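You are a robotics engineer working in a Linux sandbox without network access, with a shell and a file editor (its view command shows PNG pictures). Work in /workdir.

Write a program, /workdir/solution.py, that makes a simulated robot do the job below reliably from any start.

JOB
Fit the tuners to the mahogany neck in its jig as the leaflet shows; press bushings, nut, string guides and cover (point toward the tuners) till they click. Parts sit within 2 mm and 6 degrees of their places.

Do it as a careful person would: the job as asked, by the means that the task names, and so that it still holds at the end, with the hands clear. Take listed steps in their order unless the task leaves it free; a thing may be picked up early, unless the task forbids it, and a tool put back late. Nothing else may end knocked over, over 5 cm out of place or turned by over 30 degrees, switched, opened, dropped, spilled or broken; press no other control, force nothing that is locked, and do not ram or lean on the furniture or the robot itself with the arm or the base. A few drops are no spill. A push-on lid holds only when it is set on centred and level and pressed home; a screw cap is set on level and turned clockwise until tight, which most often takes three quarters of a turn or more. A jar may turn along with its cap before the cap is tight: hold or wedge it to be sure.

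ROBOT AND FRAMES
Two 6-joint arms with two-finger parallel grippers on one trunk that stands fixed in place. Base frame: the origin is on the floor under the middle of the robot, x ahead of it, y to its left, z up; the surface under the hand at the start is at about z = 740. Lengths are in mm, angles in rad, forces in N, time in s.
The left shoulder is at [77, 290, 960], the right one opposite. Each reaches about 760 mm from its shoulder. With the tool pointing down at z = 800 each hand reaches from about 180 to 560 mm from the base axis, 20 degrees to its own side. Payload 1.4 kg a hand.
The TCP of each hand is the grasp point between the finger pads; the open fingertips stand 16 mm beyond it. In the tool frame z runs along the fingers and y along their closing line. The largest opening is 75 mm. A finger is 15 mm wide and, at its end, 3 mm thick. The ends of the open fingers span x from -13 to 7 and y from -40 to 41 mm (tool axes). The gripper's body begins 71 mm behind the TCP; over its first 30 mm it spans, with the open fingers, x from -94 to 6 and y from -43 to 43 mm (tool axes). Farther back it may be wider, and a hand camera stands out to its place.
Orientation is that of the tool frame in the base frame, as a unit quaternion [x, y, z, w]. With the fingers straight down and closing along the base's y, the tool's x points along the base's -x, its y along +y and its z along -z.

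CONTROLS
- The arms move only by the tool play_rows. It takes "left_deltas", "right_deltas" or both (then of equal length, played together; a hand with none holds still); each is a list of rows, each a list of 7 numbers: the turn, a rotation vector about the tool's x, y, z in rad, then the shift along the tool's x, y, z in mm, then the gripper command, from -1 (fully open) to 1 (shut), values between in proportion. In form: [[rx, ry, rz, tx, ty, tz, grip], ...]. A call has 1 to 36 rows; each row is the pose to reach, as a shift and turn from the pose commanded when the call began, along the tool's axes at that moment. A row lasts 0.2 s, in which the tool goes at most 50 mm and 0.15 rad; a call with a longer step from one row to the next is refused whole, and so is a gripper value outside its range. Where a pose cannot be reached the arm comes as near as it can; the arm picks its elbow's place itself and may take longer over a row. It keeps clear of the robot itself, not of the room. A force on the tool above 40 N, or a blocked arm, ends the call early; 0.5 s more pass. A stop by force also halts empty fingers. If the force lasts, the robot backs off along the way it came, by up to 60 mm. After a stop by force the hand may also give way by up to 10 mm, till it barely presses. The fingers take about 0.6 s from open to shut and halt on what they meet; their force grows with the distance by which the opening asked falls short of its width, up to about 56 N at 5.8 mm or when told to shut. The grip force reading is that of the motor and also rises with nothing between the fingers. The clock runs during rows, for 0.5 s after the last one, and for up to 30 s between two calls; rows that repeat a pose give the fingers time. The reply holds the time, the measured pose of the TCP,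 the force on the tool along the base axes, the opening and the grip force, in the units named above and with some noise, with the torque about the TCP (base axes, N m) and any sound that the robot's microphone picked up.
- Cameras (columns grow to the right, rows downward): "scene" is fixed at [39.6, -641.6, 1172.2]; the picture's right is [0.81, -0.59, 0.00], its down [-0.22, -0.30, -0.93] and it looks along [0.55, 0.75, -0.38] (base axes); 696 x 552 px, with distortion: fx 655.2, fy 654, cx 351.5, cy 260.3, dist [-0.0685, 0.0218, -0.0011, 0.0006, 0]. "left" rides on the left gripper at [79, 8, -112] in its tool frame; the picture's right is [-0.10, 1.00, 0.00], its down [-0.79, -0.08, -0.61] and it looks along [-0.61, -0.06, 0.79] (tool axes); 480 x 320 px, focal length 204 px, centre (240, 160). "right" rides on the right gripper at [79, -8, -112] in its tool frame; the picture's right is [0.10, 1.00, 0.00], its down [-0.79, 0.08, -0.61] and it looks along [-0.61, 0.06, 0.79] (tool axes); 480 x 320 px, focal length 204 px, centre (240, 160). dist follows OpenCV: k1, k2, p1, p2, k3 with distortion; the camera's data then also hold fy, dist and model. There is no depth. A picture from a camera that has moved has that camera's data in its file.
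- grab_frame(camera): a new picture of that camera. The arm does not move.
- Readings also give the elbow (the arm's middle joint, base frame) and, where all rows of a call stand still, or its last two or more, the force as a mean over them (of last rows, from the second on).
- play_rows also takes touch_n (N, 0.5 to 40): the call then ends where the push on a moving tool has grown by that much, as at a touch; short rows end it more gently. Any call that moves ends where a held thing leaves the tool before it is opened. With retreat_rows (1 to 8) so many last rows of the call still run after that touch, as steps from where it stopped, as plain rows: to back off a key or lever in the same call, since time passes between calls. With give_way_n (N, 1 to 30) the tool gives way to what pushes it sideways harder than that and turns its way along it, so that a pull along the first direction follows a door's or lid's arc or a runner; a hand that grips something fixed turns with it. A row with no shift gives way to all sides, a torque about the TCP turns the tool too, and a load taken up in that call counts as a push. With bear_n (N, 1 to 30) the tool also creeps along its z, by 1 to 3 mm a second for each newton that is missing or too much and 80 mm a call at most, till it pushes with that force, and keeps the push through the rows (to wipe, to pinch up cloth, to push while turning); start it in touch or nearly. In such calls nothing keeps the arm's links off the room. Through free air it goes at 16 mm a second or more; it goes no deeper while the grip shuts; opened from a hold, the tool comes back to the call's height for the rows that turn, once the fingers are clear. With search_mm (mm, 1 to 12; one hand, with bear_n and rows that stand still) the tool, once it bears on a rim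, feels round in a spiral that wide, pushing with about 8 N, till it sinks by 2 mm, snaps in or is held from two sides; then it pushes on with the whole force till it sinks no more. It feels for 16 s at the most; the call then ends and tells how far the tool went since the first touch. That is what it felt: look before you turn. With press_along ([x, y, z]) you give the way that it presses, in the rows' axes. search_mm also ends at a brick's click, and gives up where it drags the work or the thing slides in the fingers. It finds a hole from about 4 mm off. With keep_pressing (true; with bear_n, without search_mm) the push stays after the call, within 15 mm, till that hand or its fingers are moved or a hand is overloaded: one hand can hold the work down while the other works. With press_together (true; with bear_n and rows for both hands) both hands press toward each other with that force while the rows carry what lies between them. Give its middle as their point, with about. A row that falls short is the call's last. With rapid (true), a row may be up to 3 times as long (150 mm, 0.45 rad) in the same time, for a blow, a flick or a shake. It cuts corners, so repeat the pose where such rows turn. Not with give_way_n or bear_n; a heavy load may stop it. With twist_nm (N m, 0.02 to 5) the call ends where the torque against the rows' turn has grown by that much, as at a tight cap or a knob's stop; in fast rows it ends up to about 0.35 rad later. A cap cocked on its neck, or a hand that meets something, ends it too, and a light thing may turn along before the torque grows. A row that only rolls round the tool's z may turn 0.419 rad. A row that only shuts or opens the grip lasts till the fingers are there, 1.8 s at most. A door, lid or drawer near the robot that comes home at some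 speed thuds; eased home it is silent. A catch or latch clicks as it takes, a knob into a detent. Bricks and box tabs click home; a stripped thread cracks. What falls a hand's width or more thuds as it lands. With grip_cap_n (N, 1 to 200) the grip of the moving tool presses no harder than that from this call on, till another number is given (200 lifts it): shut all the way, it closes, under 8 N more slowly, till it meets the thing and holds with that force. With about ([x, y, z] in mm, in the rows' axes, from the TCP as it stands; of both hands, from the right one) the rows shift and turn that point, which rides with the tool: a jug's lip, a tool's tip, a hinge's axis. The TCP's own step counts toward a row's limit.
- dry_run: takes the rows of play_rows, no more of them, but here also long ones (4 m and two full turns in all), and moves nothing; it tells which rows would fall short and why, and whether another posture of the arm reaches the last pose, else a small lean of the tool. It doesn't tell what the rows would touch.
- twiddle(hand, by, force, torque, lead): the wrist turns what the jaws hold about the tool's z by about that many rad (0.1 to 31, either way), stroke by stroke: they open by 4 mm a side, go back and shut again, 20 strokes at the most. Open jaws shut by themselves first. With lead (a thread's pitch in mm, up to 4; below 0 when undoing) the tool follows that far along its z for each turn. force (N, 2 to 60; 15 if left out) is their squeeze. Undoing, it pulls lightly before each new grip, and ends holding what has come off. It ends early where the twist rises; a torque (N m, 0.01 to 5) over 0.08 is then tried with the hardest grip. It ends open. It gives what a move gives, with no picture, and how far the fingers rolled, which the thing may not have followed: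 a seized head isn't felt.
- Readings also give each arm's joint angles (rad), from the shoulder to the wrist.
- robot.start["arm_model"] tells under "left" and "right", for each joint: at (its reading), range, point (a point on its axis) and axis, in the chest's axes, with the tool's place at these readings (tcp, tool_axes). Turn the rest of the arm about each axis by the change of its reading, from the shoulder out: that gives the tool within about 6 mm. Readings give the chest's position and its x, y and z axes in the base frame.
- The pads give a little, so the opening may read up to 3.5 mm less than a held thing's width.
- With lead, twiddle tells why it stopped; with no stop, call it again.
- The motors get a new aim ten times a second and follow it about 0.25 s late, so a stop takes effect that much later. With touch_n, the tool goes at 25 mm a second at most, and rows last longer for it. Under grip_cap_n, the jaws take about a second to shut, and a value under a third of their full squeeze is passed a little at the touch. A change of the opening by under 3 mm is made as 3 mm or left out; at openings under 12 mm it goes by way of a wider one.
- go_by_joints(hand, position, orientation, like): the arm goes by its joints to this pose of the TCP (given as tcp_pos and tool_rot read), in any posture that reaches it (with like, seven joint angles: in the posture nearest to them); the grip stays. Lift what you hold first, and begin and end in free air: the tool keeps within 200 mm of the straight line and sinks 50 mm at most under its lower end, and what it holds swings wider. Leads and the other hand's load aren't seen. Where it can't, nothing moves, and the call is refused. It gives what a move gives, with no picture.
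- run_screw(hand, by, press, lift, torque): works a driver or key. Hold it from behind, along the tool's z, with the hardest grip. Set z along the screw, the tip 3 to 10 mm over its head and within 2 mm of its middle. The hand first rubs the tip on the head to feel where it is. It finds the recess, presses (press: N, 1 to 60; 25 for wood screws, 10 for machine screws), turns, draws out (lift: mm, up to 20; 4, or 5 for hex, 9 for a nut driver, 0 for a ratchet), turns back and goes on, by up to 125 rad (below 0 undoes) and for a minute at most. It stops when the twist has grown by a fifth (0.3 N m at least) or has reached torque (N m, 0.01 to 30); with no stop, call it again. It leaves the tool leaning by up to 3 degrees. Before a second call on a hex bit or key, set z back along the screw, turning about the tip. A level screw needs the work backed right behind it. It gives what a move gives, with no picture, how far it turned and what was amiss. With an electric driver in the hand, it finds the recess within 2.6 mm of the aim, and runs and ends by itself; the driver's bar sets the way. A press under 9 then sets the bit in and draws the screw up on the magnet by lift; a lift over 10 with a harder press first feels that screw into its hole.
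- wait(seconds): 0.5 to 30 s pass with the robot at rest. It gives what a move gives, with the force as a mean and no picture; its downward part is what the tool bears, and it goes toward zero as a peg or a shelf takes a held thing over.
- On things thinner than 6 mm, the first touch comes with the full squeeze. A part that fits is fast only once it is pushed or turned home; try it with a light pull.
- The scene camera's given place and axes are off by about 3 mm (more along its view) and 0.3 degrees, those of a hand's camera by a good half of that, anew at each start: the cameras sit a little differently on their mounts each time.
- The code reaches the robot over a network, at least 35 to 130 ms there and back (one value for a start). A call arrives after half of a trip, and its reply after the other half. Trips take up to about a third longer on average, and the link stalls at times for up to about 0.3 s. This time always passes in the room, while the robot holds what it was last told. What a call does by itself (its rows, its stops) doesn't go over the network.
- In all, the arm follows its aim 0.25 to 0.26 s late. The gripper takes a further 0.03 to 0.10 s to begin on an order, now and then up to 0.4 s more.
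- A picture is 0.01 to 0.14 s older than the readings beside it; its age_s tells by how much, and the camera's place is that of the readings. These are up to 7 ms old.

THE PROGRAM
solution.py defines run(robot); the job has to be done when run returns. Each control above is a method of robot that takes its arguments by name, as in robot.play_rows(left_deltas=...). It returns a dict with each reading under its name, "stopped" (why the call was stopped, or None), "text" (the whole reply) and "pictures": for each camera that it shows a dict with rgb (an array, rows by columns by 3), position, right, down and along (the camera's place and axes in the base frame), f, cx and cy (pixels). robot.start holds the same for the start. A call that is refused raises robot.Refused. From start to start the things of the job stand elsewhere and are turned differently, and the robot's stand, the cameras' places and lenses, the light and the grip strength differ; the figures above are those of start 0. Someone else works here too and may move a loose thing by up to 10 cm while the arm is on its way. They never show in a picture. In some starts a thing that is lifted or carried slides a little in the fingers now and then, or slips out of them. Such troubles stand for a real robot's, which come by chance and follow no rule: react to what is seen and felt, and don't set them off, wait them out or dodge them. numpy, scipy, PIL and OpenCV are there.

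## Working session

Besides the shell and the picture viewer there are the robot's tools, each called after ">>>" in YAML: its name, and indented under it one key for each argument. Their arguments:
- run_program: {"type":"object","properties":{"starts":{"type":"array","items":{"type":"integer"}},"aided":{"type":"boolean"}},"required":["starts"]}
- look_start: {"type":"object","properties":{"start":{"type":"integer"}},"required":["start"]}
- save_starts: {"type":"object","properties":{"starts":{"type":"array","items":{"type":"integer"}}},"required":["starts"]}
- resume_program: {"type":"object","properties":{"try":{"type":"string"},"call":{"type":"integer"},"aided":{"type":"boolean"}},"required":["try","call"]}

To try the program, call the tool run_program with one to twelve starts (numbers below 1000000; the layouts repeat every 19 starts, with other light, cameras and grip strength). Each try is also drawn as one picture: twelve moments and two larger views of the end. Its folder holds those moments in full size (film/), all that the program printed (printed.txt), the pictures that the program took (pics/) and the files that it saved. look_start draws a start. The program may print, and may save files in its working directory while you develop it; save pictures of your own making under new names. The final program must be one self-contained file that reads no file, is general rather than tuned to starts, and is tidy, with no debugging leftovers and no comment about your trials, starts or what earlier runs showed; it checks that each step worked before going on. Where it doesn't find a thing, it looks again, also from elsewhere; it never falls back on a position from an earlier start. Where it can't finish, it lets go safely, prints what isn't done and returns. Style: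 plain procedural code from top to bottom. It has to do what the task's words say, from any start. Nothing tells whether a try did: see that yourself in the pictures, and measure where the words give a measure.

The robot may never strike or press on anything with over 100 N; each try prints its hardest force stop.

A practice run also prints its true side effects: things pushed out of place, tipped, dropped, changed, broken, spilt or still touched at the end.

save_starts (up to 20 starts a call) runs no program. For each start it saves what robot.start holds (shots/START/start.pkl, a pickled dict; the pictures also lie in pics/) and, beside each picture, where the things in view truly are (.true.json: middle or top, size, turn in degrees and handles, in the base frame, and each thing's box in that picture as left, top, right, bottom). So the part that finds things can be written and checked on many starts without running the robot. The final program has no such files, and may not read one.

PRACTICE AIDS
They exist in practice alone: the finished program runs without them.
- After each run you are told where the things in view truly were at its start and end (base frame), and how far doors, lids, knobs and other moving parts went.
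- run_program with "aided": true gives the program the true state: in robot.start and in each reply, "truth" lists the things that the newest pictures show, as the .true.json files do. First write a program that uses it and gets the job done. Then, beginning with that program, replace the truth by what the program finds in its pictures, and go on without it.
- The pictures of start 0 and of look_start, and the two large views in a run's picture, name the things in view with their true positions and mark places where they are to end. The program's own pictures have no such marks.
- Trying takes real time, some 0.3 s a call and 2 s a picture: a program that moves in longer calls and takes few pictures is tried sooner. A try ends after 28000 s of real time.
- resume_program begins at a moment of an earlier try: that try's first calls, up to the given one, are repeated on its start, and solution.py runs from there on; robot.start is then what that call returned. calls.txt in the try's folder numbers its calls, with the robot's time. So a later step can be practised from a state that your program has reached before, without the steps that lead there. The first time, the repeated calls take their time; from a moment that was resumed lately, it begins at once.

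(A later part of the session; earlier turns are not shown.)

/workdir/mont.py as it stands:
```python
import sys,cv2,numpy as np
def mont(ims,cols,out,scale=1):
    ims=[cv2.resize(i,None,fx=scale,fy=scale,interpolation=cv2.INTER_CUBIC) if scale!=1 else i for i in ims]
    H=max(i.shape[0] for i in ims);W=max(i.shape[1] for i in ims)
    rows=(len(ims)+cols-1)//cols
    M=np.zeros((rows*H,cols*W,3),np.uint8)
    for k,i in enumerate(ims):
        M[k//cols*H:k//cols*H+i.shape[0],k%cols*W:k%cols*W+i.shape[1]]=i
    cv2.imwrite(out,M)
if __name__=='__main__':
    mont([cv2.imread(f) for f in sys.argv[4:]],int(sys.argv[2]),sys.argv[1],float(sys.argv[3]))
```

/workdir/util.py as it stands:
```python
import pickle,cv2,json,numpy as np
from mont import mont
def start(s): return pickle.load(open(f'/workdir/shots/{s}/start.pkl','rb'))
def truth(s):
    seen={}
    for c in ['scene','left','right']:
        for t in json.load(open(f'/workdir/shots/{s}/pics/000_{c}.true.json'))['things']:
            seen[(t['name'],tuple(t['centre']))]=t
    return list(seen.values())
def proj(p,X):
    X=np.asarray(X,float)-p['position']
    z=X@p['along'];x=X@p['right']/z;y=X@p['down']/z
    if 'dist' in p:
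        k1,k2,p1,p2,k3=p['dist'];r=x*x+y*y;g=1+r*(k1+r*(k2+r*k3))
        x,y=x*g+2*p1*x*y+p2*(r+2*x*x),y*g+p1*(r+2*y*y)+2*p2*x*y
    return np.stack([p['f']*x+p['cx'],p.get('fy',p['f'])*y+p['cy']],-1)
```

View /workdir/v/a.png

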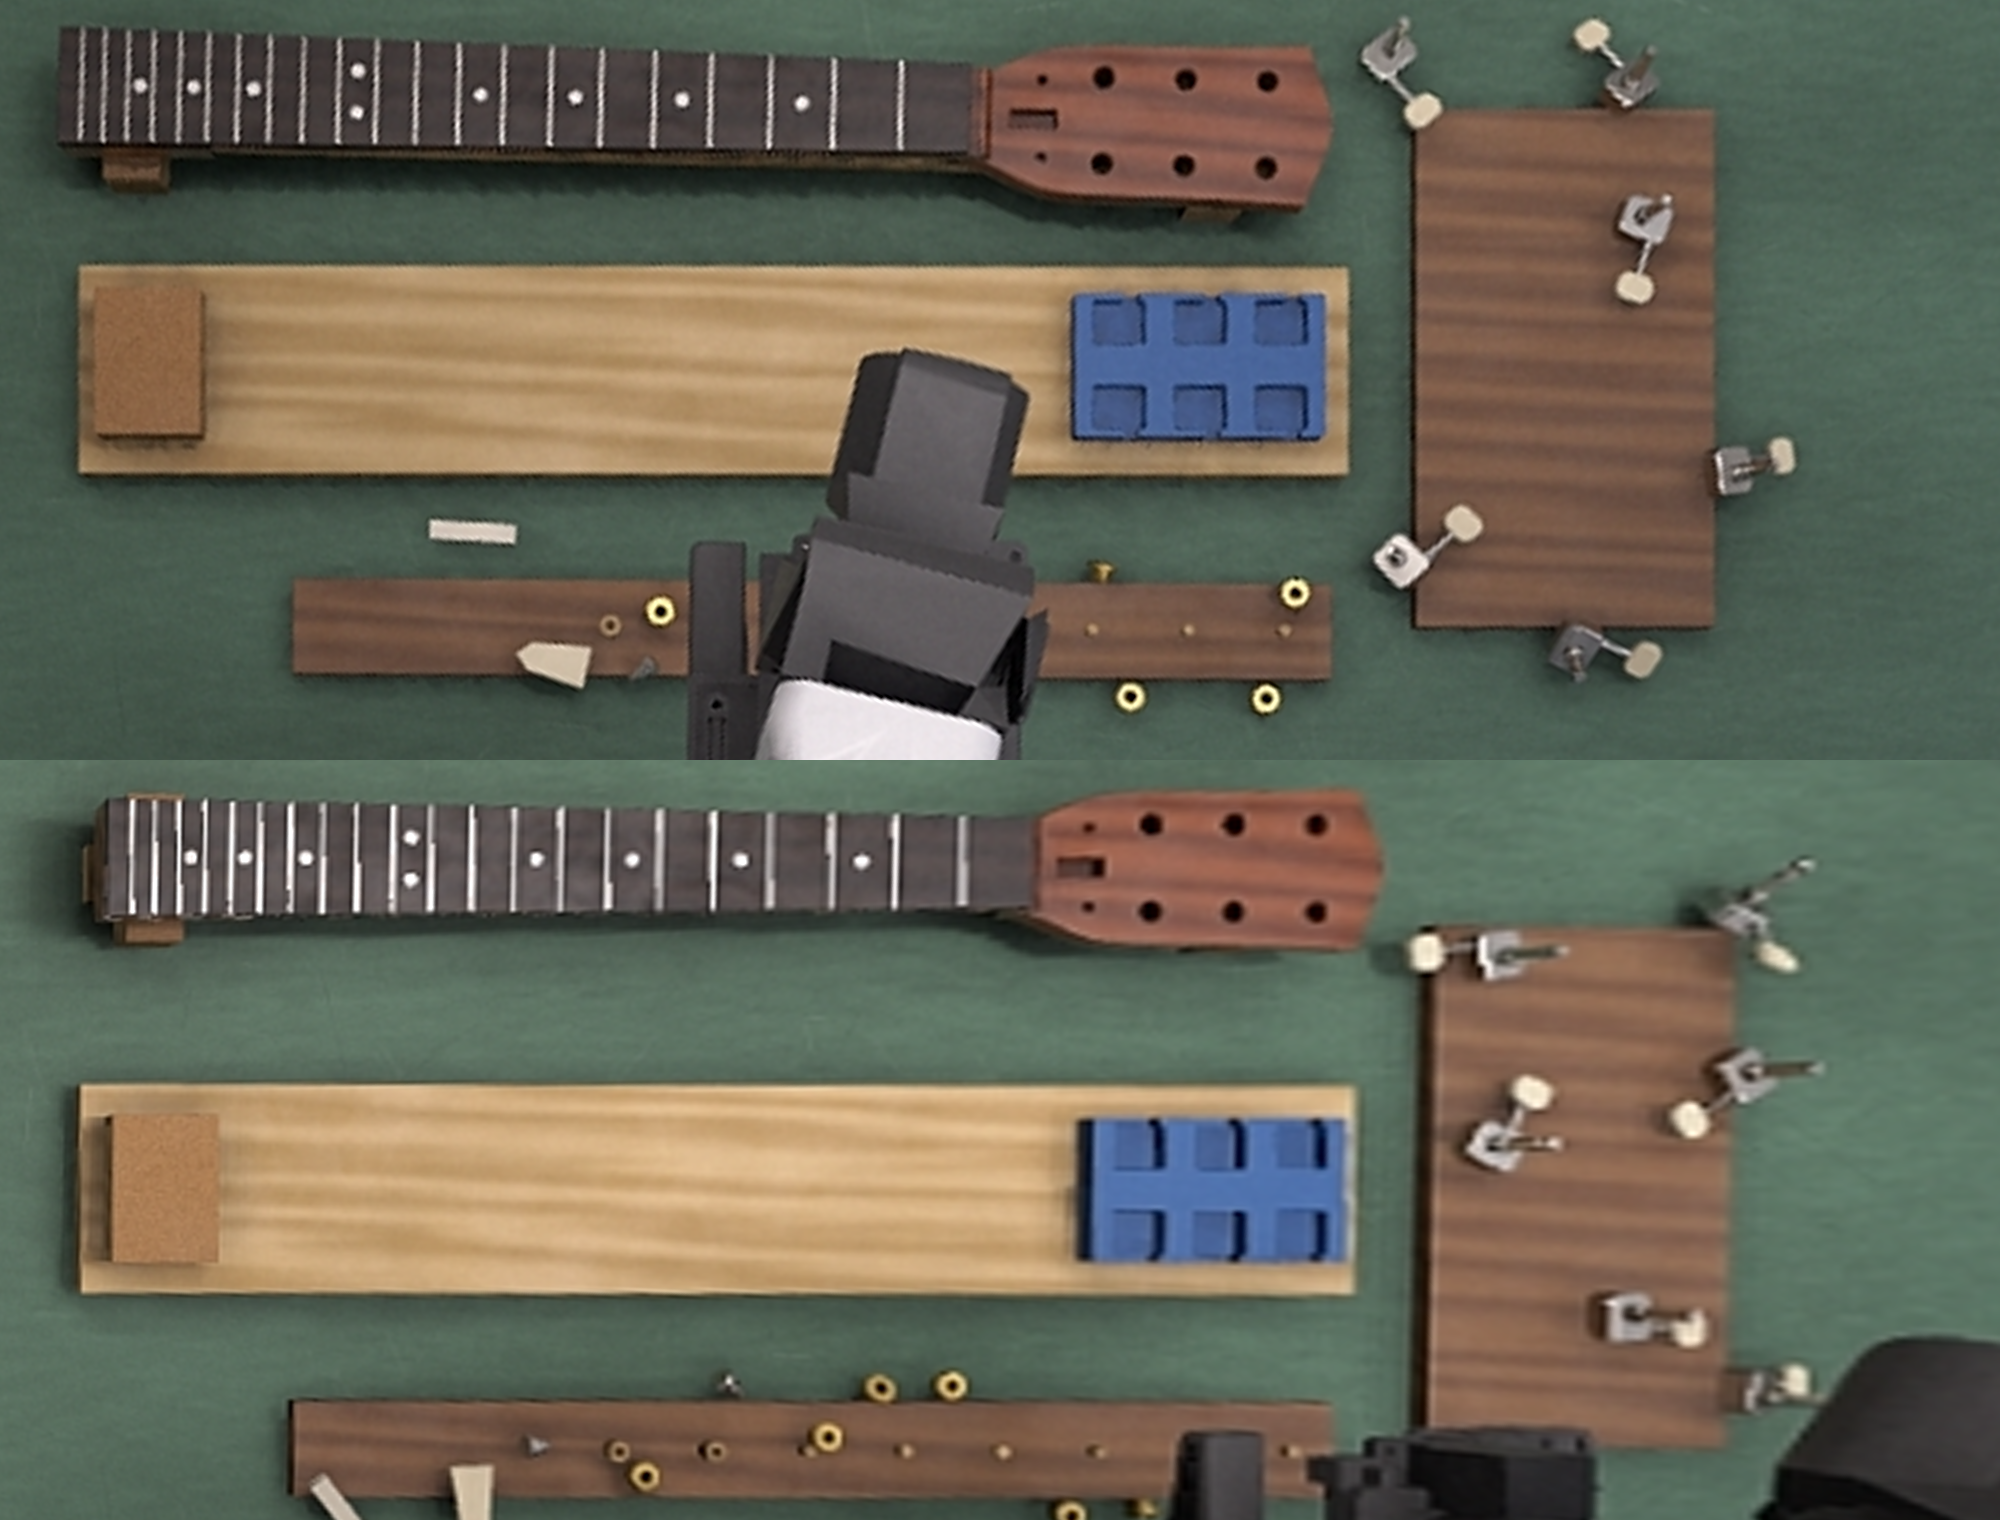

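```bash
cd /workdir; cat > dev.py <<'E'
import numpy as np, os, time, pickle
from scipy.spatial.transform import Rotation as Rot
np.set_printoptions(precision=2,suppress=True,linewidth=160)
SIDE={'left':1.,'right':-1.}
def rotv(v): return Rot.from_rotvec(v).as_matrix()
def vec(R): return Rot.from_matrix(R).as_rotvec()
def Rdown(yaw=0,pitch=0,roll=0):
    return Rot.from_euler('ZYX',[yaw,-pitch,roll],degrees=True).as_matrix()@np.diag([-1.,1,-1])
def T(R,p):
    M=np.eye(4);M[:3,:3]=R;M[:3,3]=p;return M
IDX=[0,1,3,4,5,6]
def fk_model(m,q,frames=False):
    M=np.eye(4);out=[]
    for k,i in enumerate(IDX):
        a=np.array(m['axis'][i]);a/=np.linalg.norm(a);p=np.array(m['point'][i])+[0,0,960]
        out.append((M[:3,:3]@a,M[:3,:3]@p+M[:3,3]))
        R=rotv(a*(q[k]-m['at'][i]));M=M@T(R,p-R@p)
    E=M@T(Rot.from_matrix(np.array(m['tool_axes']).T).as_matrix(),np.array(m['tcp'])+[0,0,960])
    return (E,out) if frames else E
LO=np.array([-2.583,-1.536,0.035,-1.536,0.035,-2.059]);HI=np.array([3.019,2.059,3.054,1.536,3.107,2.059])
def ik(h,R,p):
    s=SIDE[h];z=R[:,2]
    W=p+R@[-43.,0,-167.]-[60,300*s,960]
    a=np.arctan2(W[1],W[0]);e=np.array([np.cos(a),np.sin(a),0]);n=np.array([-e[1],e[0],0])
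    phi=np.arctan2(z@e,z[2])%(2*np.pi)
    q5=np.pi/2+np.arcsin(np.clip(z@n,-1,1))*s*-1
    a5=-np.cos(phi)*e+np.sin(phi)*np.array([0,0,1.])
    q6=np.arctan2(a5@R[:,1],-a5@R[:,0])
    r=np.hypot(W[0],W[1])-20-73.5*np.sin(phi);zz=W[2]-73.5*np.cos(phi)
    d=np.hypot(r,zz);c=(d*d-264**2-252.2**2)/(2*264*252.2)
    if abs(c)>1: return None
    b=np.arccos(c);q2=np.arctan2(r,zz)-np.arctan2(252.2*np.sin(b),264+252.2*np.cos(b));q3=b+0.2402
    return np.array([-s*a,q2,q3,phi-q2-q3,q5,-s*q6])
def feasible(h,R,p,m=.08):
    q=ik(h,R,np.array(p,float))
    return q is not None and (q>LO+m).all() and (q<HI-m).all() and q[2]>0.5
class Dev:
    def __init__(s,robot):
        s.r=robot;s.last=robot.start;s.log=[];s.g={'left':-1,'right':-1}
    def pose(s,h):
        return Rot.from_quat(s.last[h+'_tool_rot']).as_matrix(),np.array(s.last[h+'_tcp_pos'])
    def rows(s,h,rows,**k):
        s.last=s.r.play_rows(**{h+'_deltas':[[float(x) for x in w] for w in rows]},**k);return s.last
    def move(s,h,p,R=None,g=None,step=30,hold=1,**k):
        if g is not None: s.g[h]=g
        R0,p0=s.pose(h);p=np.array(p,float);R=R0 if R is None else R
        d=R0.T@(p-p0);rv=vec(R0.T@R)
        n=int(max(np.linalg.norm(d)/step,np.linalg.norm(rv)/0.13))+1
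        rows=[[*(rv*k/n),*(d*k/n),s.g[h]] for k in range(1,n+1)]
        r=s.rows(h,rows+[rows[-1]]*hold,**k)
        if r['stopped'] or np.linalg.norm(s.pose(h)[1]-p)>20: print('!!',h,p,s.pose(h)[1],r['stopped'],s.extra(r))
        return r
    def extra(s,r):
        return [l for l in r['text'].split('\n') if not l.startswith(('left_','right_','chest','time_s','left joints','right joints'))]
    def pic(s,c,tag=''):
        r=s.r.grab_frame(camera=c)
        s.log.append(dict(cam=c,tag=tag,pic=r['pictures'][c],read={k:v for k,v in s.last.items() if k not in('pictures','text','truth')},truth=r.get('truth')))
        return r
    def save(s):
        pickle.dump(dict(log=s.log,start=s.r.start),open('log.pkl','wb'))
E
python3 - <<'E'
from dev import *
from util import *
for s in [0,1,9]:
    d=start(s)
    for h in SIDE:
        R=Rot.from_quat(d[h+'_tool_rot']).as_matrix();p=np.array(d[h+'_tcp_pos'])
        m=d['arm_model'][h]
        print(ik(h,R,p),np.array(m['at'])[IDX])
        q=np.array([.3,.6,1.4,.7,1.2,-.9]);E=fk_model(m,q);print('   ',ik(h,E[:3,:3],E[:3,3])-q)
E
```

```text
[0.52 0.22 1.66 1.26 1.56 0.51] [0.51 0.22 1.66 1.26 1.58 0.51]
    [-0.   -0.    0.   -0.    0.74 -0.  ]
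[0.58 0.33 1.51 1.29 1.57 0.57] [0.58 0.33 1.51 1.3  1.57 0.57]
    [-0.   -0.    0.   -0.    0.74 -0.  ]
[0.18 0.08 1.81 1.24 1.57 0.18] [0.18 0.09 1.81 1.24 1.57 0.18]
    [-0.   -0.    0.   -0.    0.74 -0.  ]
[0.79 0.32 1.52 1.29 1.56 0.78] [0.79 0.32 1.52 1.29 1.58 0.78]
    [-0.   -0.    0.   -0.    0.74 -0.  ]
[0.5  0.19 1.69 1.25 1.57 0.49] [0.49 0.19 1.69 1.25 1.58 0.49]
    [-0.   -0.    0.   -0.    0.74 -0.  ]
[-0.58  0.09  1.64  1.4   1.56 -0.58] [-0.58  0.1   1.64  1.4   1.58 -0.58]
    [-0.   -0.    0.   -0.    0.74 -0.  ]
```

```bash
cd /workdir; sed -i 's/,-1,1))\*s\*-1/,-1,1))*s/' dev.py; cat > solution.py <<'E'
import sys; sys.path.insert(0,'/workdir')
from dev import *
def run(robot):
    D=Dev(robot)
    rng=np.random.default_rng(int(robot.start['left_tcp_pos'][1]))
    n=[t for t in robot.start['truth'] if 'neck' in t['name']][0]['centre']
    park={'left':[250,480,980],'right':[250,-520,980]}
    for h in SIDE: D.move(h,park[h],Rdown(20*SIDE[h]))
    D.pic('scene')
    for h in SIDE:
        P=[]
        while len(P)<36:
            p=np.array([n[0]+rng.uniform(-300,-30),n[1]+(rng.uniform(-300,220) if h=='left' else rng.uniform(-500,-100)),rng.uniform(815,900)])
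            a=[rng.uniform(-70,70),rng.uniform(-15,35),rng.uniform(-15,15)]
            if feasible(h,Rdown(*a),p): P.append((p,a))
        cur=(D.pose(h)[1],[0,0,0])
        while P:
            i=int(np.argmin([np.linalg.norm(p-cur[0])+2*np.linalg.norm(np.subtract(a,cur[1])) for p,a in P]));cur=P.pop(i)
            D.move(h,cur[0],Rdown(*cur[1]),hold=2);D.pic(h)
        D.move(h,D.pose(h)[1]*[1,1,0]+[0,0,900],Rdown())
        D.move(h,park[h],Rdown(20*SIDE[h]))
    D.save()
E
```

```text
(no output)
```

>>> run_program:
  starts: [0,1,2,9]
  aided: true

```text
start 0: the program ran to its end; ended at 174 s after 151 calls; force stops 0; side effects: none; picture: runs/004_start0/film.png
truly, at the start (base frame, mm): mahogany neck middle [605.0, 210.0, 777.0], turned -89.0 degrees; bass side tuner middle [390.0, -178.0, 767.0], turned -9.0 degrees; bass side tuner middle [501.0, -172.0, 767.0], turned 24.0 degrees; bass side tuner middle [565.0, -140.0, 767.0], turned -104.0 degrees; treble side tuner middle [362.0, -264.0, 767.0], turned -27.0 degrees; treble side tuner middle [474.0, -252.0, 767.0], turned -153.0 degrees; treble side tuner middle [578.0, -270.0, 767.0], turned 39.0 degrees; tuner bushing middle [352.0, 190.0, 753.0], turned 86.0 degrees; tuner bushing middle [398.0, 351.0, 744.0], turned 168.0 degrees; tuner bushing middle [396.0, -75.0, 744.0], turned -90.0 degrees; tuner bushing middle [382.0, 43.0, 753.0], turned 158.0 degrees; tuner bushing middle [392.0, 246.0, 746.0], turned 94.0 degrees; tuner bushing middle [375.0, -12.0, 753.0], turned -56.0 degrees; bone nut middle [395.0, 410.0, 742.0], turned 178.0 degrees; truss rod cover middle [332.0, 259.0, 751.0], turned 0.0 degrees; string guide middle [317.0, 328.0, 744.0], turned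 25.0 degrees
truly, at the end (base frame, mm): mahogany neck middle [605.0, 210.0, 777.0], turned -89.0 degrees; bass side tuner middle [390.0, -178.0, 767.0], turned -9.0 degrees; bass side tuner middle [501.0, -172.0, 767.0], turned 24.0 degrees; bass side tuner middle [565.0, -140.0, 767.0], turned -104.0 degrees; treble side tuner middle [362.0, -264.0, 767.0], turned -27.0 degrees; treble side tuner middle [474.0, -252.0, 767.0], turned -153.0 degrees; treble side tuner middle [578.0, -270.0, 767.0], turned 39.0 degrees; tuner bushing middle [352.0, 190.0, 753.0], turned 86.0 degrees; tuner bushing middle [398.0, 351.0, 744.0], turned 168.0 degrees; tuner bushing middle [396.0, -75.0, 744.0], turned -90.0 degrees; tuner bushing middle [382.0, 43.0, 753.0], turned 158.0 degrees; tuner bushing middle [392.0, 246.0, 746.0], turned 94.0 degrees; tuner bushing middle [375.0, -12.0, 753.0], turned -56.0 degrees; bone nut middle [395.0, 410.0, 742.0], turned 178.0 degrees; truss rod cover middle [332.0, 259.0, 751.0], turned 0.0 degrees; string guide middle [317.0, 328.0, 744.0], turned 25.0 degrees

start 1: the program ran to its end; ended at 162 s after 151 calls; force stops 0; side effects: none; picture: runs/004_start1/film.png
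truly, at the start (base frame, mm): mahogany neck middle [514.0, 267.0, 777.0], turned -91.0 degrees; bass side tuner middle [305.0, -125.0, 767.0], turned 19.0 degrees; bass side tuner middle [382.0, -88.0, 767.0], turned 70.0 degrees; bass side tuner middle [533.0, -101.0, 762.0], turned 49.0 degrees; treble side tuner middle [459.0, -200.0, 767.0], turned -65.0 degrees; treble side tuner middle [378.0, -192.0, 767.0], turned 12.0 degrees; treble side tuner middle [534.0, -204.0, 762.0], turned 5.0 degrees; tuner bushing middle [255.0, 89.0, 753.0], turned 132.0 degrees; tuner bushing middle [295.0, -43.0, 744.0], turned 28.0 degrees; tuner bushing middle [281.0, 132.0, 753.0], turned -18.0 degrees; tuner bushing middle [294.0, 42.0, 744.0], turned 96.0 degrees; tuner bushing middle [233.0, -40.0, 746.0], turned -175.0 degrees; tuner bushing middle [228.0, 54.0, 744.0], turned -21.0 degrees; bone nut middle [225.0, 462.0, 742.0], turned -177.0 degrees; truss rod cover middle [294.0, 335.0, 749.0], turned -134.0 degrees; string guide middle [292.0, 424.0, 744.0], turned -128.0 degrees
truly, at the end (base frame, mm): mahogany neck middle [514.0, 267.0, 777.0], turned -91.0 degrees; bass side tuner middle [305.0, -125.0, 767.0], turned 19.0 degrees; bass side tuner middle [382.0, -88.0, 767.0], turned 70.0 degrees; bass side tuner middle [533.0, -101.0, 762.0], turned 49.0 degrees; treble side tuner middle [459.0, -200.0, 767.0], turned -65.0 degrees; treble side tuner middle [378.0, -192.0, 767.0], turned 12.0 degrees; treble side tuner middle [534.0, -204.0, 762.0], turned 5.0 degrees; tuner bushing middle [255.0, 89.0, 753.0], turned 132.0 degrees; tuner bushing middle [295.0, -43.0, 744.0], turned 28.0 degrees; tuner bushing middle [281.0, 132.0, 753.0], turned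 -18.0 degrees; tuner bushing middle [294.0, 42.0, 744.0], turned 96.0 degrees; tuner bushing middle [233.0, -40.0, 746.0], turned -175.0 degrees; tuner bushing middle [228.0, 54.0, 744.0], turned -21.0 degrees; bone nut middle [225.0, 462.0, 742.0], turned -177.0 degrees; truss rod cover middle [294.0, 335.0, 749.0], turned -134.0 degrees; string guide middle [218.0, 299.0, 744.0], turned -122.0 degrees
!! right [328.7 143.  900. ] [327.9 144.  850.5] None ['right hand out of reach, approached as far as the arm can: row 2 (row 2: joint 4 at its end (1 is at the shoulder); short by 13.0 mm and 0.087 rad)']

start 2: the program ran to its end; ended at 156 s after 151 calls; force stops 0; side effects: none; picture: runs/004_start2/film.png
truly, at the start (base frame, mm): mahogany neck middle [483.0, 54.0, 777.0], turned -89.0 degrees; bass side tuner middle [189.0, -406.0, 761.0], turned 96.0 degrees; bass side tuner middle [268.0, -287.0, 767.0], turned -23.0 degrees; bass side tuner middle [509.0, -311.0, 758.0], turned -26.0 degrees; treble side tuner middle [252.0, -386.0, 767.0], turned -178.0 degrees; treble side tuner middle [345.0, -394.0, 767.0], turned 90.0 degrees; treble side tuner middle [463.0, -431.0, 767.0], turned -159.0 degrees; tuner bushing middle [246.0, 16.0, 744.0], turned -74.0 degrees; tuner bushing middle [247.0, -118.0, 744.0], turned 151.0 degrees; tuner bushing middle [229.0, 106.0, 753.0], turned 141.0 degrees; tuner bushing middle [182.0, -117.0, 746.0], turned 107.0 degrees; tuner bushing middle [212.0, -167.0, 753.0], turned -90.0 degrees; tuner bushing middle [179.0, -181.0, 744.0], turned -90.0 degrees; bone nut middle [214.0, 244.0, 751.0], turned 86.0 degrees; truss rod cover middle [176.0, 192.0, 746.0], turned -119.0 degrees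; string guide middle [243.0, 180.0, 744.0], turned 127.0 degrees
truly, at the end (base frame, mm): mahogany neck middle [483.0, 54.0, 777.0], turned -89.0 degrees; bass side tuner middle [189.0, -406.0, 761.0], turned 96.0 degrees; bass side tuner middle [268.0, -287.0, 767.0], turned -23.0 degrees; bass side tuner middle [509.0, -311.0, 758.0], turned -26.0 degrees; treble side tuner middle [252.0, -386.0, 767.0], turned -178.0 degrees; treble side tuner middle [417.0, -384.0, 767.0], turned 92.0 degrees; treble side tuner middle [463.0, -431.0, 767.0], turned -159.0 degrees; tuner bushing middle [179.0, -181.0, 744.0], turned -90.0 degrees; tuner board middle [345.0, -355.0, 744.0], turned -90.0 degrees
!! left [187.25  81.64 835.06] [200.  118.2 856.7] None ["left hand out of reach, approached as far as the arm can: row 1 (row 1: the arm would meet the robot's body; short by 3.0 mm and 0.035 rad)"]
!! left [200.53 241.46 874.03] [210.5 224.5 864.7] None ["left hand out of reach, approached as far as the arm can: row 3 (row 3: the arm would meet the robot's body; short by 6.0 mm and 0.14 rad)"]
!! left [216.92 249.46 864.11] [210.5 224.5 864.7] None ["left hand out of reach, approached as far as the arm can: row 1 (row 1: the arm would meet the robot's body; short by 2.0 mm and 0.122 rad)"]
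!! left [194.86 167.5  864.71] [210.5 224.5 864.7] None ["left hand out of reach, approached as far as the arm can: row 1 (row 1: the arm would meet the robot's body; short by 6.0 mm and 0.122 rad)"]
!! left [324.13 157.14 860.38] [211.3 225.3 864.6] None ["left hand out of reach, approached as far as the arm can: row 1 (row 1: the arm would meet the robot's body; short by 9.0 mm and 0.122 rad)"]
!! right [ 232.96 -352.41  899.99] [ 226.  -377.9  888.3] None ["right hand out of reach, approached as far as the arm can: row 4 (row 4: the arm would meet the robot's body; short by 25.0 mm and 0.052 rad)"]
!! right [ 259.02 -365.74  892.5 ] [ 226.  -377.   888.2] None ["right hand out of reach, approached as far as the arm can: row 1 (row 1: the arm would meet the robot's body; short by 6.0 mm and 0.105 rad)"]
!! right [ 196.48 -305.73  819.34] [ 227.4 -313.   836.7] None ["right hand out of reach, approached as far as the arm can: row 3 (row 3: the arm would meet the robot's body; short by 16.0 mm and 0.105 rad)"]
!! right [ 220.33 -217.39  854.21] [ 220.5 -183.5  887.3] None ["right hand out of reach, approached as far as the arm can: row 1 (row 1: the arm would meet the robot's body; short by 25.0 mm and 0.087 rad)"]

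start 9: the program ran to its end; ended at 164 s after 151 calls; force stops 0; side effects: none; picture: runs/004_start9/film.png
truly, at the start (base frame, mm): mahogany neck middle [661.0, 160.0, 777.0], turned -90.0 degrees; bass side tuner middle [462.0, -184.0, 767.0], turned 70.0 degrees; bass side tuner middle [542.0, -220.0, 767.0], turned -95.0 degrees; bass side tuner middle [638.0, -207.0, 767.0], turned -46.0 degrees; treble side tuner middle [459.0, -293.0, 767.0], turned -35.0 degrees; treble side tuner middle [555.0, -276.0, 767.0], turned -175.0 degrees; treble side tuner middle [626.0, -357.0, 762.0], turned -155.0 degrees; tuner bushing middle [418.0, 195.0, 753.0], turned 150.0 degrees; tuner bushing middle [406.0, 226.0, 754.0], turned 86.0 degrees; tuner bushing middle [409.0, 115.0, 753.0], turned 93.0 degrees; tuner bushing middle [435.0, -25.0, 753.0], turned 5.0 degrees; tuner bushing middle [394.0, -24.0, 753.0], turned -77.0 degrees; tuner bushing middle [398.0, -80.0, 753.0], turned 77.0 degrees; bone nut middle [387.0, 370.0, 751.0], turned -179.0 degrees; truss rod cover middle [441.0, 280.0, 751.0], turned 140.0 degrees; string guide middle [449.0, 164.0, 748.0], turned 16.0 degrees
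truly, at the end (base frame, mm): mahogany neck middle [661.0, 160.0, 777.0], turned -90.0 degrees; bass side tuner middle [462.0, -184.0, 767.0], turned 70.0 degrees; bass side tuner middle [542.0, -220.0, 767.0], turned -95.0 degrees; bass side tuner middle [638.0, -207.0, 767.0], turned -46.0 degrees; treble side tuner middle [459.0, -293.0, 767.0], turned -35.0 degrees; treble side tuner middle [491.0, -266.0, 767.0], turned -177.0 degrees; treble side tuner middle [626.0, -357.0, 762.0], turned -155.0 degrees; tuner bushing middle [418.0, 195.0, 753.0], turned 150.0 degrees; tuner bushing middle [406.0, 226.0, 754.0], turned 86.0 degrees; tuner bushing middle [409.0, 115.0, 753.0], turned 93.0 degrees; tuner bushing middle [435.0, -25.0, 753.0], turned 5.0 degrees; tuner bushing middle [394.0, -24.0, 753.0], turned -77.0 degrees; tuner bushing middle [398.0, -80.0, 753.0], turned 77.0 degrees; bone nut middle [387.0, 370.0, 751.0], turned -179.0 degrees; truss rod cover middle [441.0, 280.0, 751.0], turned 140.0 degrees; string guide middle [449.0, 164.0, 748.0], turned 16.0 degrees
!! right [552.   49.8 900. ] [552.1  53.2 857.5] None ["right hand out of reach, approached as far as the arm can: row 2 (row 2: the arm can't take that pose from this posture; short by 10.0 mm and 0.14 rad)"]
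```

```bash
cd /workdir; ls runs; cat runs/00[4-7]*/printed.txt | cut -c1-500 | head -30; ls -l --time-style=full-iso runs/*/log.pkl runs/*/solution.py
```

```text
002_start1
003_start0
004_start0
004_start1
004_start2
004_start9
!! right [328.7 143.  900. ] [327.9 144.  850.5] None ['right hand out of reach, approached as far as the arm can: row 2 (row 2: joint 4 at its end (1 is at the shoulder); short by 13.0 mm and 0.087 rad)']
!! left [187.25  81.64 835.06] [200.  118.2 856.7] None ["left hand out of reach, approached as far as the arm can: row 1 (row 1: the arm would meet the robot's body; short by 3.0 mm and 0.035 rad)"]
!! left [200.53 241.46 874.03] [210.5 224.5 864.7] None ["left hand out of reach, approached as far as the arm can: row 3 (row 3: the arm would meet the robot's body; short by 6.0 mm and 0.14 rad)"]
!! left [216.92 249.46 864.11] [210.5 224.5 864.7] None ["left hand out of reach, approached as far as the arm can: row 1 (row 1: the arm would meet the robot's body; short by 2.0 mm and 0.122 rad)"]
!! left [194.86 167.5  864.71] [210.5 224.5 864.7] None ["left hand out of reach, approached as far as the arm can: row 1 (row 1: the arm would meet the robot's body; short by 6.0 mm and 0.122 rad)"]
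!! left [324.13 157.14 860.38] [211.3 225.3 864.6] None ["left hand out of reach, approached as far as the arm can: row 1 (row 1: the arm would meet the robot's body; short by 9.0 mm and 0.122 rad)"]
!! right [ 232.96 -352.41  899.99] [ 226.  -377.9  888.3] None ["right hand out of reach, approached as far as the arm can: row 4 (row 4: the arm would meet the robot's body; short by 25.0 mm and 0.052 rad)"]
!! right [ 259.02 -365.74  892.5 ] [ 226.  -377.   888.2] None ["right hand out of reach, approached as far as the arm can: row 1 (row 1: the arm would meet the robot's body; short by 6.0 mm and 0.105 rad)"]
!! right [ 196.48 -305.73  819.34] [ 227.4 -313.   836.7] None ["right hand out of reach, approached as far as the arm can: row 3 (row 3: the arm would meet the robot's body; short by 16.0 mm and 0.105 rad)"]
!! right [ 220.33 -217.39  854.21] [ 220.5 -183.5  887.3] None ["right hand out of reach, approached as far as the arm can: row 1 (row 1: the arm would meet the robot's body; short by 25.0 mm and 0.087 rad)"]
!! right [552.   49.8 900. ] [552.1  53.2 857.5] None ["right hand out of reach, approached as far as the arm can: row 2 (row 2: the arm can't take that pose from this posture; short by 10.0 mm and 0.14 rad)"]
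-rw-r--r-- 1 agent agent     1933 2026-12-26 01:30:29.096432719 +0000 runs/003_start0/solution.py
-rw-r--r-- 1 agent agent 36693556 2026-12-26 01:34:51.011321747 +0000 runs/004_start0/log.pkl
-rw-r--r-- 1 agent agent     1047 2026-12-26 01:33:50.565912811 +0000 runs/004_start0/solution.py
-rw-r--r-- 1 agent agent 36693661 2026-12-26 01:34:46.647321538 +0000 runs/004_start1/log.pkl
-rw-r--r-- 1 agent agent     1047 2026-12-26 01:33:50.283220090 +0000 runs/004_start1/solution.py
-rw-r--r-- 1 agent agent 36682229 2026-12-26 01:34:47.447321577 +0000 runs/004_start2/log.pkl
-rw-r--r-- 1 agent agent     1047 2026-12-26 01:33:50.916369703 +0000 runs/004_start2/solution.py
-rw-r--r-- 1 agent agent 36693679 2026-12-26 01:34:46.271321520 +0000 runs/004_start9/log.pkl
-rw-r--r-- 1 agent agent     1047 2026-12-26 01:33:50.728259443 +0000 runs/004_start9/solution.py
```

```bash
cd /workdir
cat > ba0.py <<'E'
from util import *
from dev import *
from scipy.ndimage import map_coordinates, gaussian_filter
from scipy.optimize import least_squares
# rects: cx, cy, hx, hy, ztop  (origin = nest centre)
G0=dict(jig=[0,243,52,317.5,750],nest=[0,0,36,63,759],strip=[-128,194,24,260,749],board=[0,-182,130,75,749],cork=[0,524,37,27,762])
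def samples(G):
    P=[];N=[];C=[];Dr=[]
    for name,(cx,cy,hx,hy,z) in G.items():
        for ax in (0,1):
            for sg in (-1,1):
                L=(hy,hx)[ax]; n=int(round(G0[name][3-ax]*2/5))
                t=np.linspace(-1,1,n)*(L-3)
                p=np.zeros((n,3));p[:,2]=z
                p[:,ax]=(cx,cy)[ax]+sg*(hx,hy)[ax];p[:,1-ax]=(cx,cy)[1-ax]+t
                nn=np.zeros((n,3));nn[:,ax]=sg;d=np.zeros((n,3));d[:,1-ax]=1
                P.append(p);N.append(nn);Dr.append(d);C+=[name]*n
    return np.vstack(P),np.vstack(N),np.vstack(Dr),np.array(C)
def cam_of(p):
    R=np.array([p['right'],p['down'],p['along']]).T
    return T(Rot.from_matrix(R).as_matrix(),p['position'])
def pr(M,X,f=204.):
    Y=(X-M[:3,3])@M[:3,:3]
    z=np.maximum(Y[:,2],1)
    return np.c_[f*Y[:,0]/z+239.5,f*Y[:,1]/z+159.5],Y[:,2]
def upd(M,x): return T(M[:3,:3]@rotv(x[:3]),M[:3,3]+x[3:6])
if __name__=='__main__':
    L=pickle.load(open('runs/004_start0/log.pkl','rb'))['log']
    p=L[0]['pic'];im=p['rgb'].astype(int)
    m=(im[...,2]-im[...,0]>35)
    v,u=np.nonzero(m);print(u.mean(),v.mean(),len(u))
    d=p['along']+p['right']*(u.mean()-p['cx'])/p['f']+p['down']*(v.mean()-p['cy'])/p['f']
    o=p['position']+d*(757-p['position'][2])/d[2];o[2]=0;print(o)
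    P,N,Dr,C=samples(G0);ims=[]
    for e in L[1:73:8]:
        im=e['pic']['rgb'][:,:,::-1].copy()
        uv,z=pr(cam_of(e['pic']),P+o)
        for (u,v),zz in zip(uv,z):
            if zz>10 and abs(u)<1e4 and abs(v)<1e4: cv2.circle(im,(int(u),int(v)),1,(0,0,255),-1)
        ims.append(im)
    mont(ims,3,'v/a.png')
E
python3 ba0.py
```

```text
355.4350328947368 326.75082236842104 2432
[507.32 -12.48   0.  ]
```

View /workdir/v/a.png

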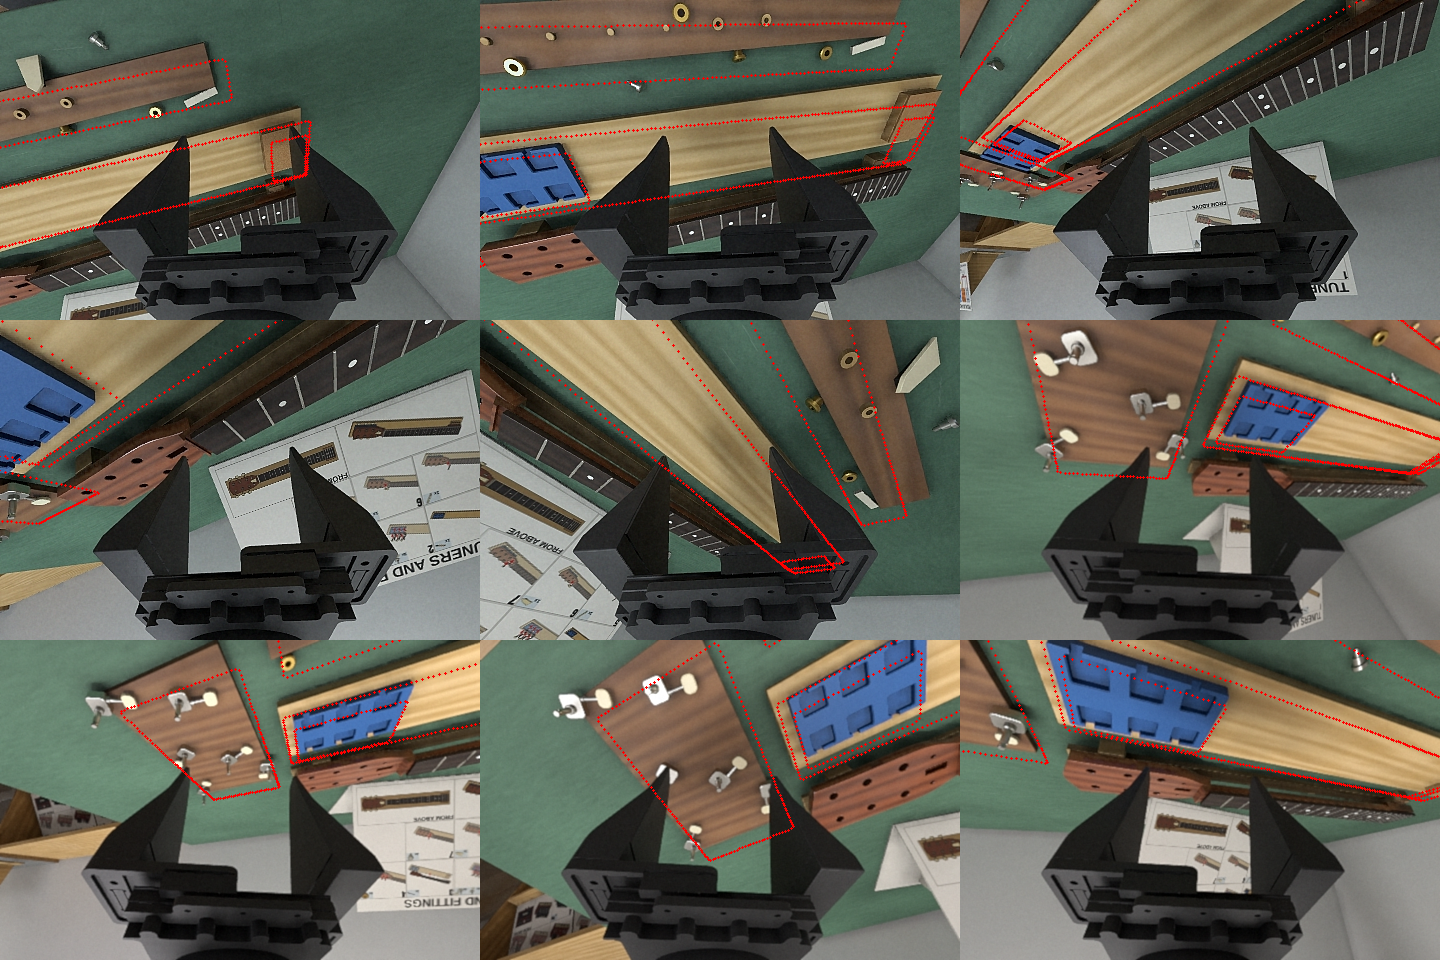

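```bash
cd /workdir; cat > ba1.py <<'E'
from ba0 import *
import sys
GM=np.zeros((320,480),np.uint8)
cv2.fillPoly(GM,[np.array([[182,120],[195,125],[195,222],[283,222],[284,120],[300,120],[405,228],[360,320],[115,320],[76,230]])],1)
def balance(rgb):
    f=rgb.astype(np.float32)+2
    l=np.log(f)
    g=(l[...,1]-l[...,0]>.15)&(l[...,1]-l[...,2]>0)&(f[...,1]>40)
    return l-np.median(l[g],0)   # log colour against the mat
def classes(l):
    a=l[...,0]-l[...,1];b=l[...,2]-l[...,1];v=l[...,1]
    return a,b,v
def inside_ok(c,name):
    a,b,v=classes(c)
    wood=(a>.5)
    return np.where(name=='nest',b>.35,np.where(name=='jig',(a>.4)&(b<-.03)&(v>.1),np.where(name=='cork',(a>.6)&(v>-.4),(a>.6)&(v>-.7)&(v<.35))))
def measure(l,lin,M,P,N,Dr,C,rng):
    uv,z=pr(M,P);u2,_=pr(M,P+Dr*.1);u3,_=pr(M,P+N*.1)
    t=u2-uv;t/=np.linalg.norm(t,axis=1,keepdims=True)+1e-9;n=np.c_[-t[:,1],t[:,0]];w=((u3-uv)*n).sum(1);n*=np.sign(w)[:,None]
    ok=(z>30)&(z<520)&(uv[:,0]>3)&(uv[:,0]<476)&(uv[:,1]>3)&(uv[:,1]<316)&(abs(w)>.025)
    i=np.nonzero(ok)[0];i=i[GM[uv[i,1].astype(int),uv[i,0].astype(int)]==0]
    s=np.arange(-rng-3,rng+3.01,.5)
    X=(uv[i,None]+n[i,None]*s[None,:,None]).astype(np.float32)
    L=cv2.remap(l,X[...,0],X[...,1],cv2.INTER_LINEAR,borderMode=cv2.BORDER_REPLICATE)
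    I=cv2.remap(lin,X[...,0],X[...,1],cv2.INTER_LINEAR,borderMode=cv2.BORDER_REPLICATE)
    ch=np.where((C[i]=='nest')[:,None],I[...,2]-I[...,0],np.where((C[i]=='cork')[:,None],I[...,0]-I[...,1]*1.3,I[...,0]))
    g=np.zeros_like(ch);g[:,2:-2]=ch[:,:-4]-ch[:,4:]
    ins=inside_ok(L,C[i][:,None])
    good=np.zeros_like(ins);good[:,6:-6]=ins[:,1:-11]&~ins[:,11:-1]
    pk=np.zeros_like(ins);pk[:,1:-1]=(g[:,1:-1]>=g[:,:-2])&(g[:,1:-1]>g[:,2:])&(g[:,1:-1]>10)
    gm=cv2.remap(GM,X[...,0],X[...,1],cv2.INTER_NEAREST)==0
    sc=np.where(good&pk&gm,g*np.exp(-.5*(s/rng*1.3)**2),0)
    k=sc.argmax(1);r=np.arange(len(i));f=sc[r,k]>0;k=k[f];r=r[f]
    d=s[k]+.25*(g[r,k-1]-g[r,k+1])/(g[r,k-1]-2*g[r,k]+g[r,k+1]-1e-9)
    i2=i[r];return i2,uv[i2]+n[i2]*d[:,None],n[i2],len(i)
def fit(rgb,M0,S,ranges=(30,24,16,10,6,3,2),M=None):
    P,N,Dr,C=S;l=balance(rgb);lin=rgb.astype(np.float32)
    x=np.zeros(6) if M is None else np.r_[vec(M0[:3,:3].T@M[:3,:3]),M[:3,3]-M0[:3,3]]
    for rng in ranges:
        i,q,n,tot=measure(l,lin,upd(M0,x),P,N,Dr,C,rng)
        if len(i)<10: return None
        sg=max(rng/5,.3)
        def res(x):
            e=((pr(upd(M0,x),P[i])[0]-q)*n).sum(1)/sg
            return np.r_[np.sign(e)*np.sqrt(np.log1p(e*e)),x[:3]/.04,x[3:]/10]
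        r=least_squares(res,x,x_scale=[.005]*3+[1]*3,max_nfev=15);x=r.x
    e=((pr(upd(M0,x),P[i])[0]-q)*n).sum(1)
    cov=np.linalg.inv(r.jac.T@r.jac)
    return dict(M=upd(M0,x),i=i,q=q,n=n,e=e,tot=tot,sd=np.sqrt(np.diag(cov)))
def origin(p):
    im=p['rgb'].astype(int);m=(im[...,2]-im[...,0]>35)
    k,lab,st,ce=cv2.connectedComponentsWithStats(m.astype(np.uint8));j=1+st[1:,4].argmax()
    v,u=np.nonzero(lab==j)
    d=p['along']+p['right']*((u-p['cx'])/p['f'])[:,None]+p['down']*((v-p['cy'])/p['f'])[:,None]
    o=p['position']+d*((757-p['position'][2])/d[:,2])[:,None]
    o=(np.percentile(o,3,0)+np.percentile(o,97,0))/2;o[2]=0;return o
if __name__=='__main__':
    out={}
    for s in [0,1,2,9]:
        L=pickle.load(open(f'runs/004_start{s}/log.pkl','rb'))['log']
        o=origin(L[0]['pic']);print(s,o)
        P,N,Dr,C=samples(G0);ims=[];F=[]
        for e in L[1:]:
            M0=cam_of(e['pic']);r=fit(e['pic']['rgb'],M0,(P+o,N,Dr,C));F.append(r)
            im=e['pic']['rgb'][:,:,::-1].copy()
            if r:
              uv,z=pr(r['M'],P+o)
              for (u,v),zz in zip(uv,z):
                if zz>10 and abs(u)<1e4 and abs(v)<1e4: cv2.circle(im,(int(u),int(v)),1,(0,0,255),-1)
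              cv2.putText(im,'%d/%d'%((abs(r['e'])<1).sum(),r['tot']),(200,300),0,.7,(0,255,255),2)
            ims.append(im)
        print(' '.join('%.1f'%((abs(r['e'])<1).sum()/r['tot']) if r else '-' for r in F))
        out[s]=(o,F)
        if s==0: mont(ims[::8],3,'v/a.png')
    pickle.dump(out,open('ba1.pkl','wb'))
E
time python3 ba1.py
```

```text
0 [508.47  -8.24   0.  ]
0.5 0.7 0.5 0.4 0.5 0.5 0.3 0.3 0.6 0.4 0.4 0.5 0.2 0.3 0.3 0.6 0.9 1.0 0.7 0.5 0.4 0.4 0.4 0.8 0.6 0.4 0.4 0.2 0.4 0.4 0.3 0.6 0.5 0.5 0.5 0.5 0.3 0.4 0.3 0.5 0.6 0.4 0.5 0.4 0.5 0.6 0.4 0.3 0.3 0.5 0.4 0.2 0.3 0.2 0.2 0.2 0.4 0.2 0.3 0.3 0.2 0.3 0.5 0.6 0.5 0.5 0.2 - 0.3 - 0.3 -
1 [387.43  31.56   0.  ]
0.2 0.4 0.3 0.5 0.5 0.4 0.3 0.4 0.4 0.5 0.4 0.3 0.2 0.2 0.2 0.3 0.2 0.2 0.2 0.3 0.4 0.3 0.4 0.2 0.4 0.6 0.5 0.4 0.4 0.3 0.5 0.8 0.5 0.3 0.2 0.1 0.2 0.1 0.2 0.1 - 0.2 0.1 0.1 0.2 0.2 0.3 0.3 0.4 0.4 0.2 0.3 0.2 0.1 0.4 0.2 0.2 0.2 0.2 0.2 0.4 0.4 0.3 0.4 0.3 0.4 0.5 0.6 0.2 0.3 0.4 0.3Traceback (most recent call last):
  File "/workdir/ba1.py", line 61, in <module>
    o=origin(L[0]['pic']);print(s,o)
  File "/workdir/ba1.py", line 52, in origin
    k,lab,st,ce=cv2.connectedComponentsWithStats(m.astype(np.uint8));j=1+st[1:,4].argmax()
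                                                                         ~~~~~~~~~~~~~~~^^
ValueError: attempt to get argmax of an empty sequence

real	0m6.885s
user	0m6.863s
sys	0m0.134s
```

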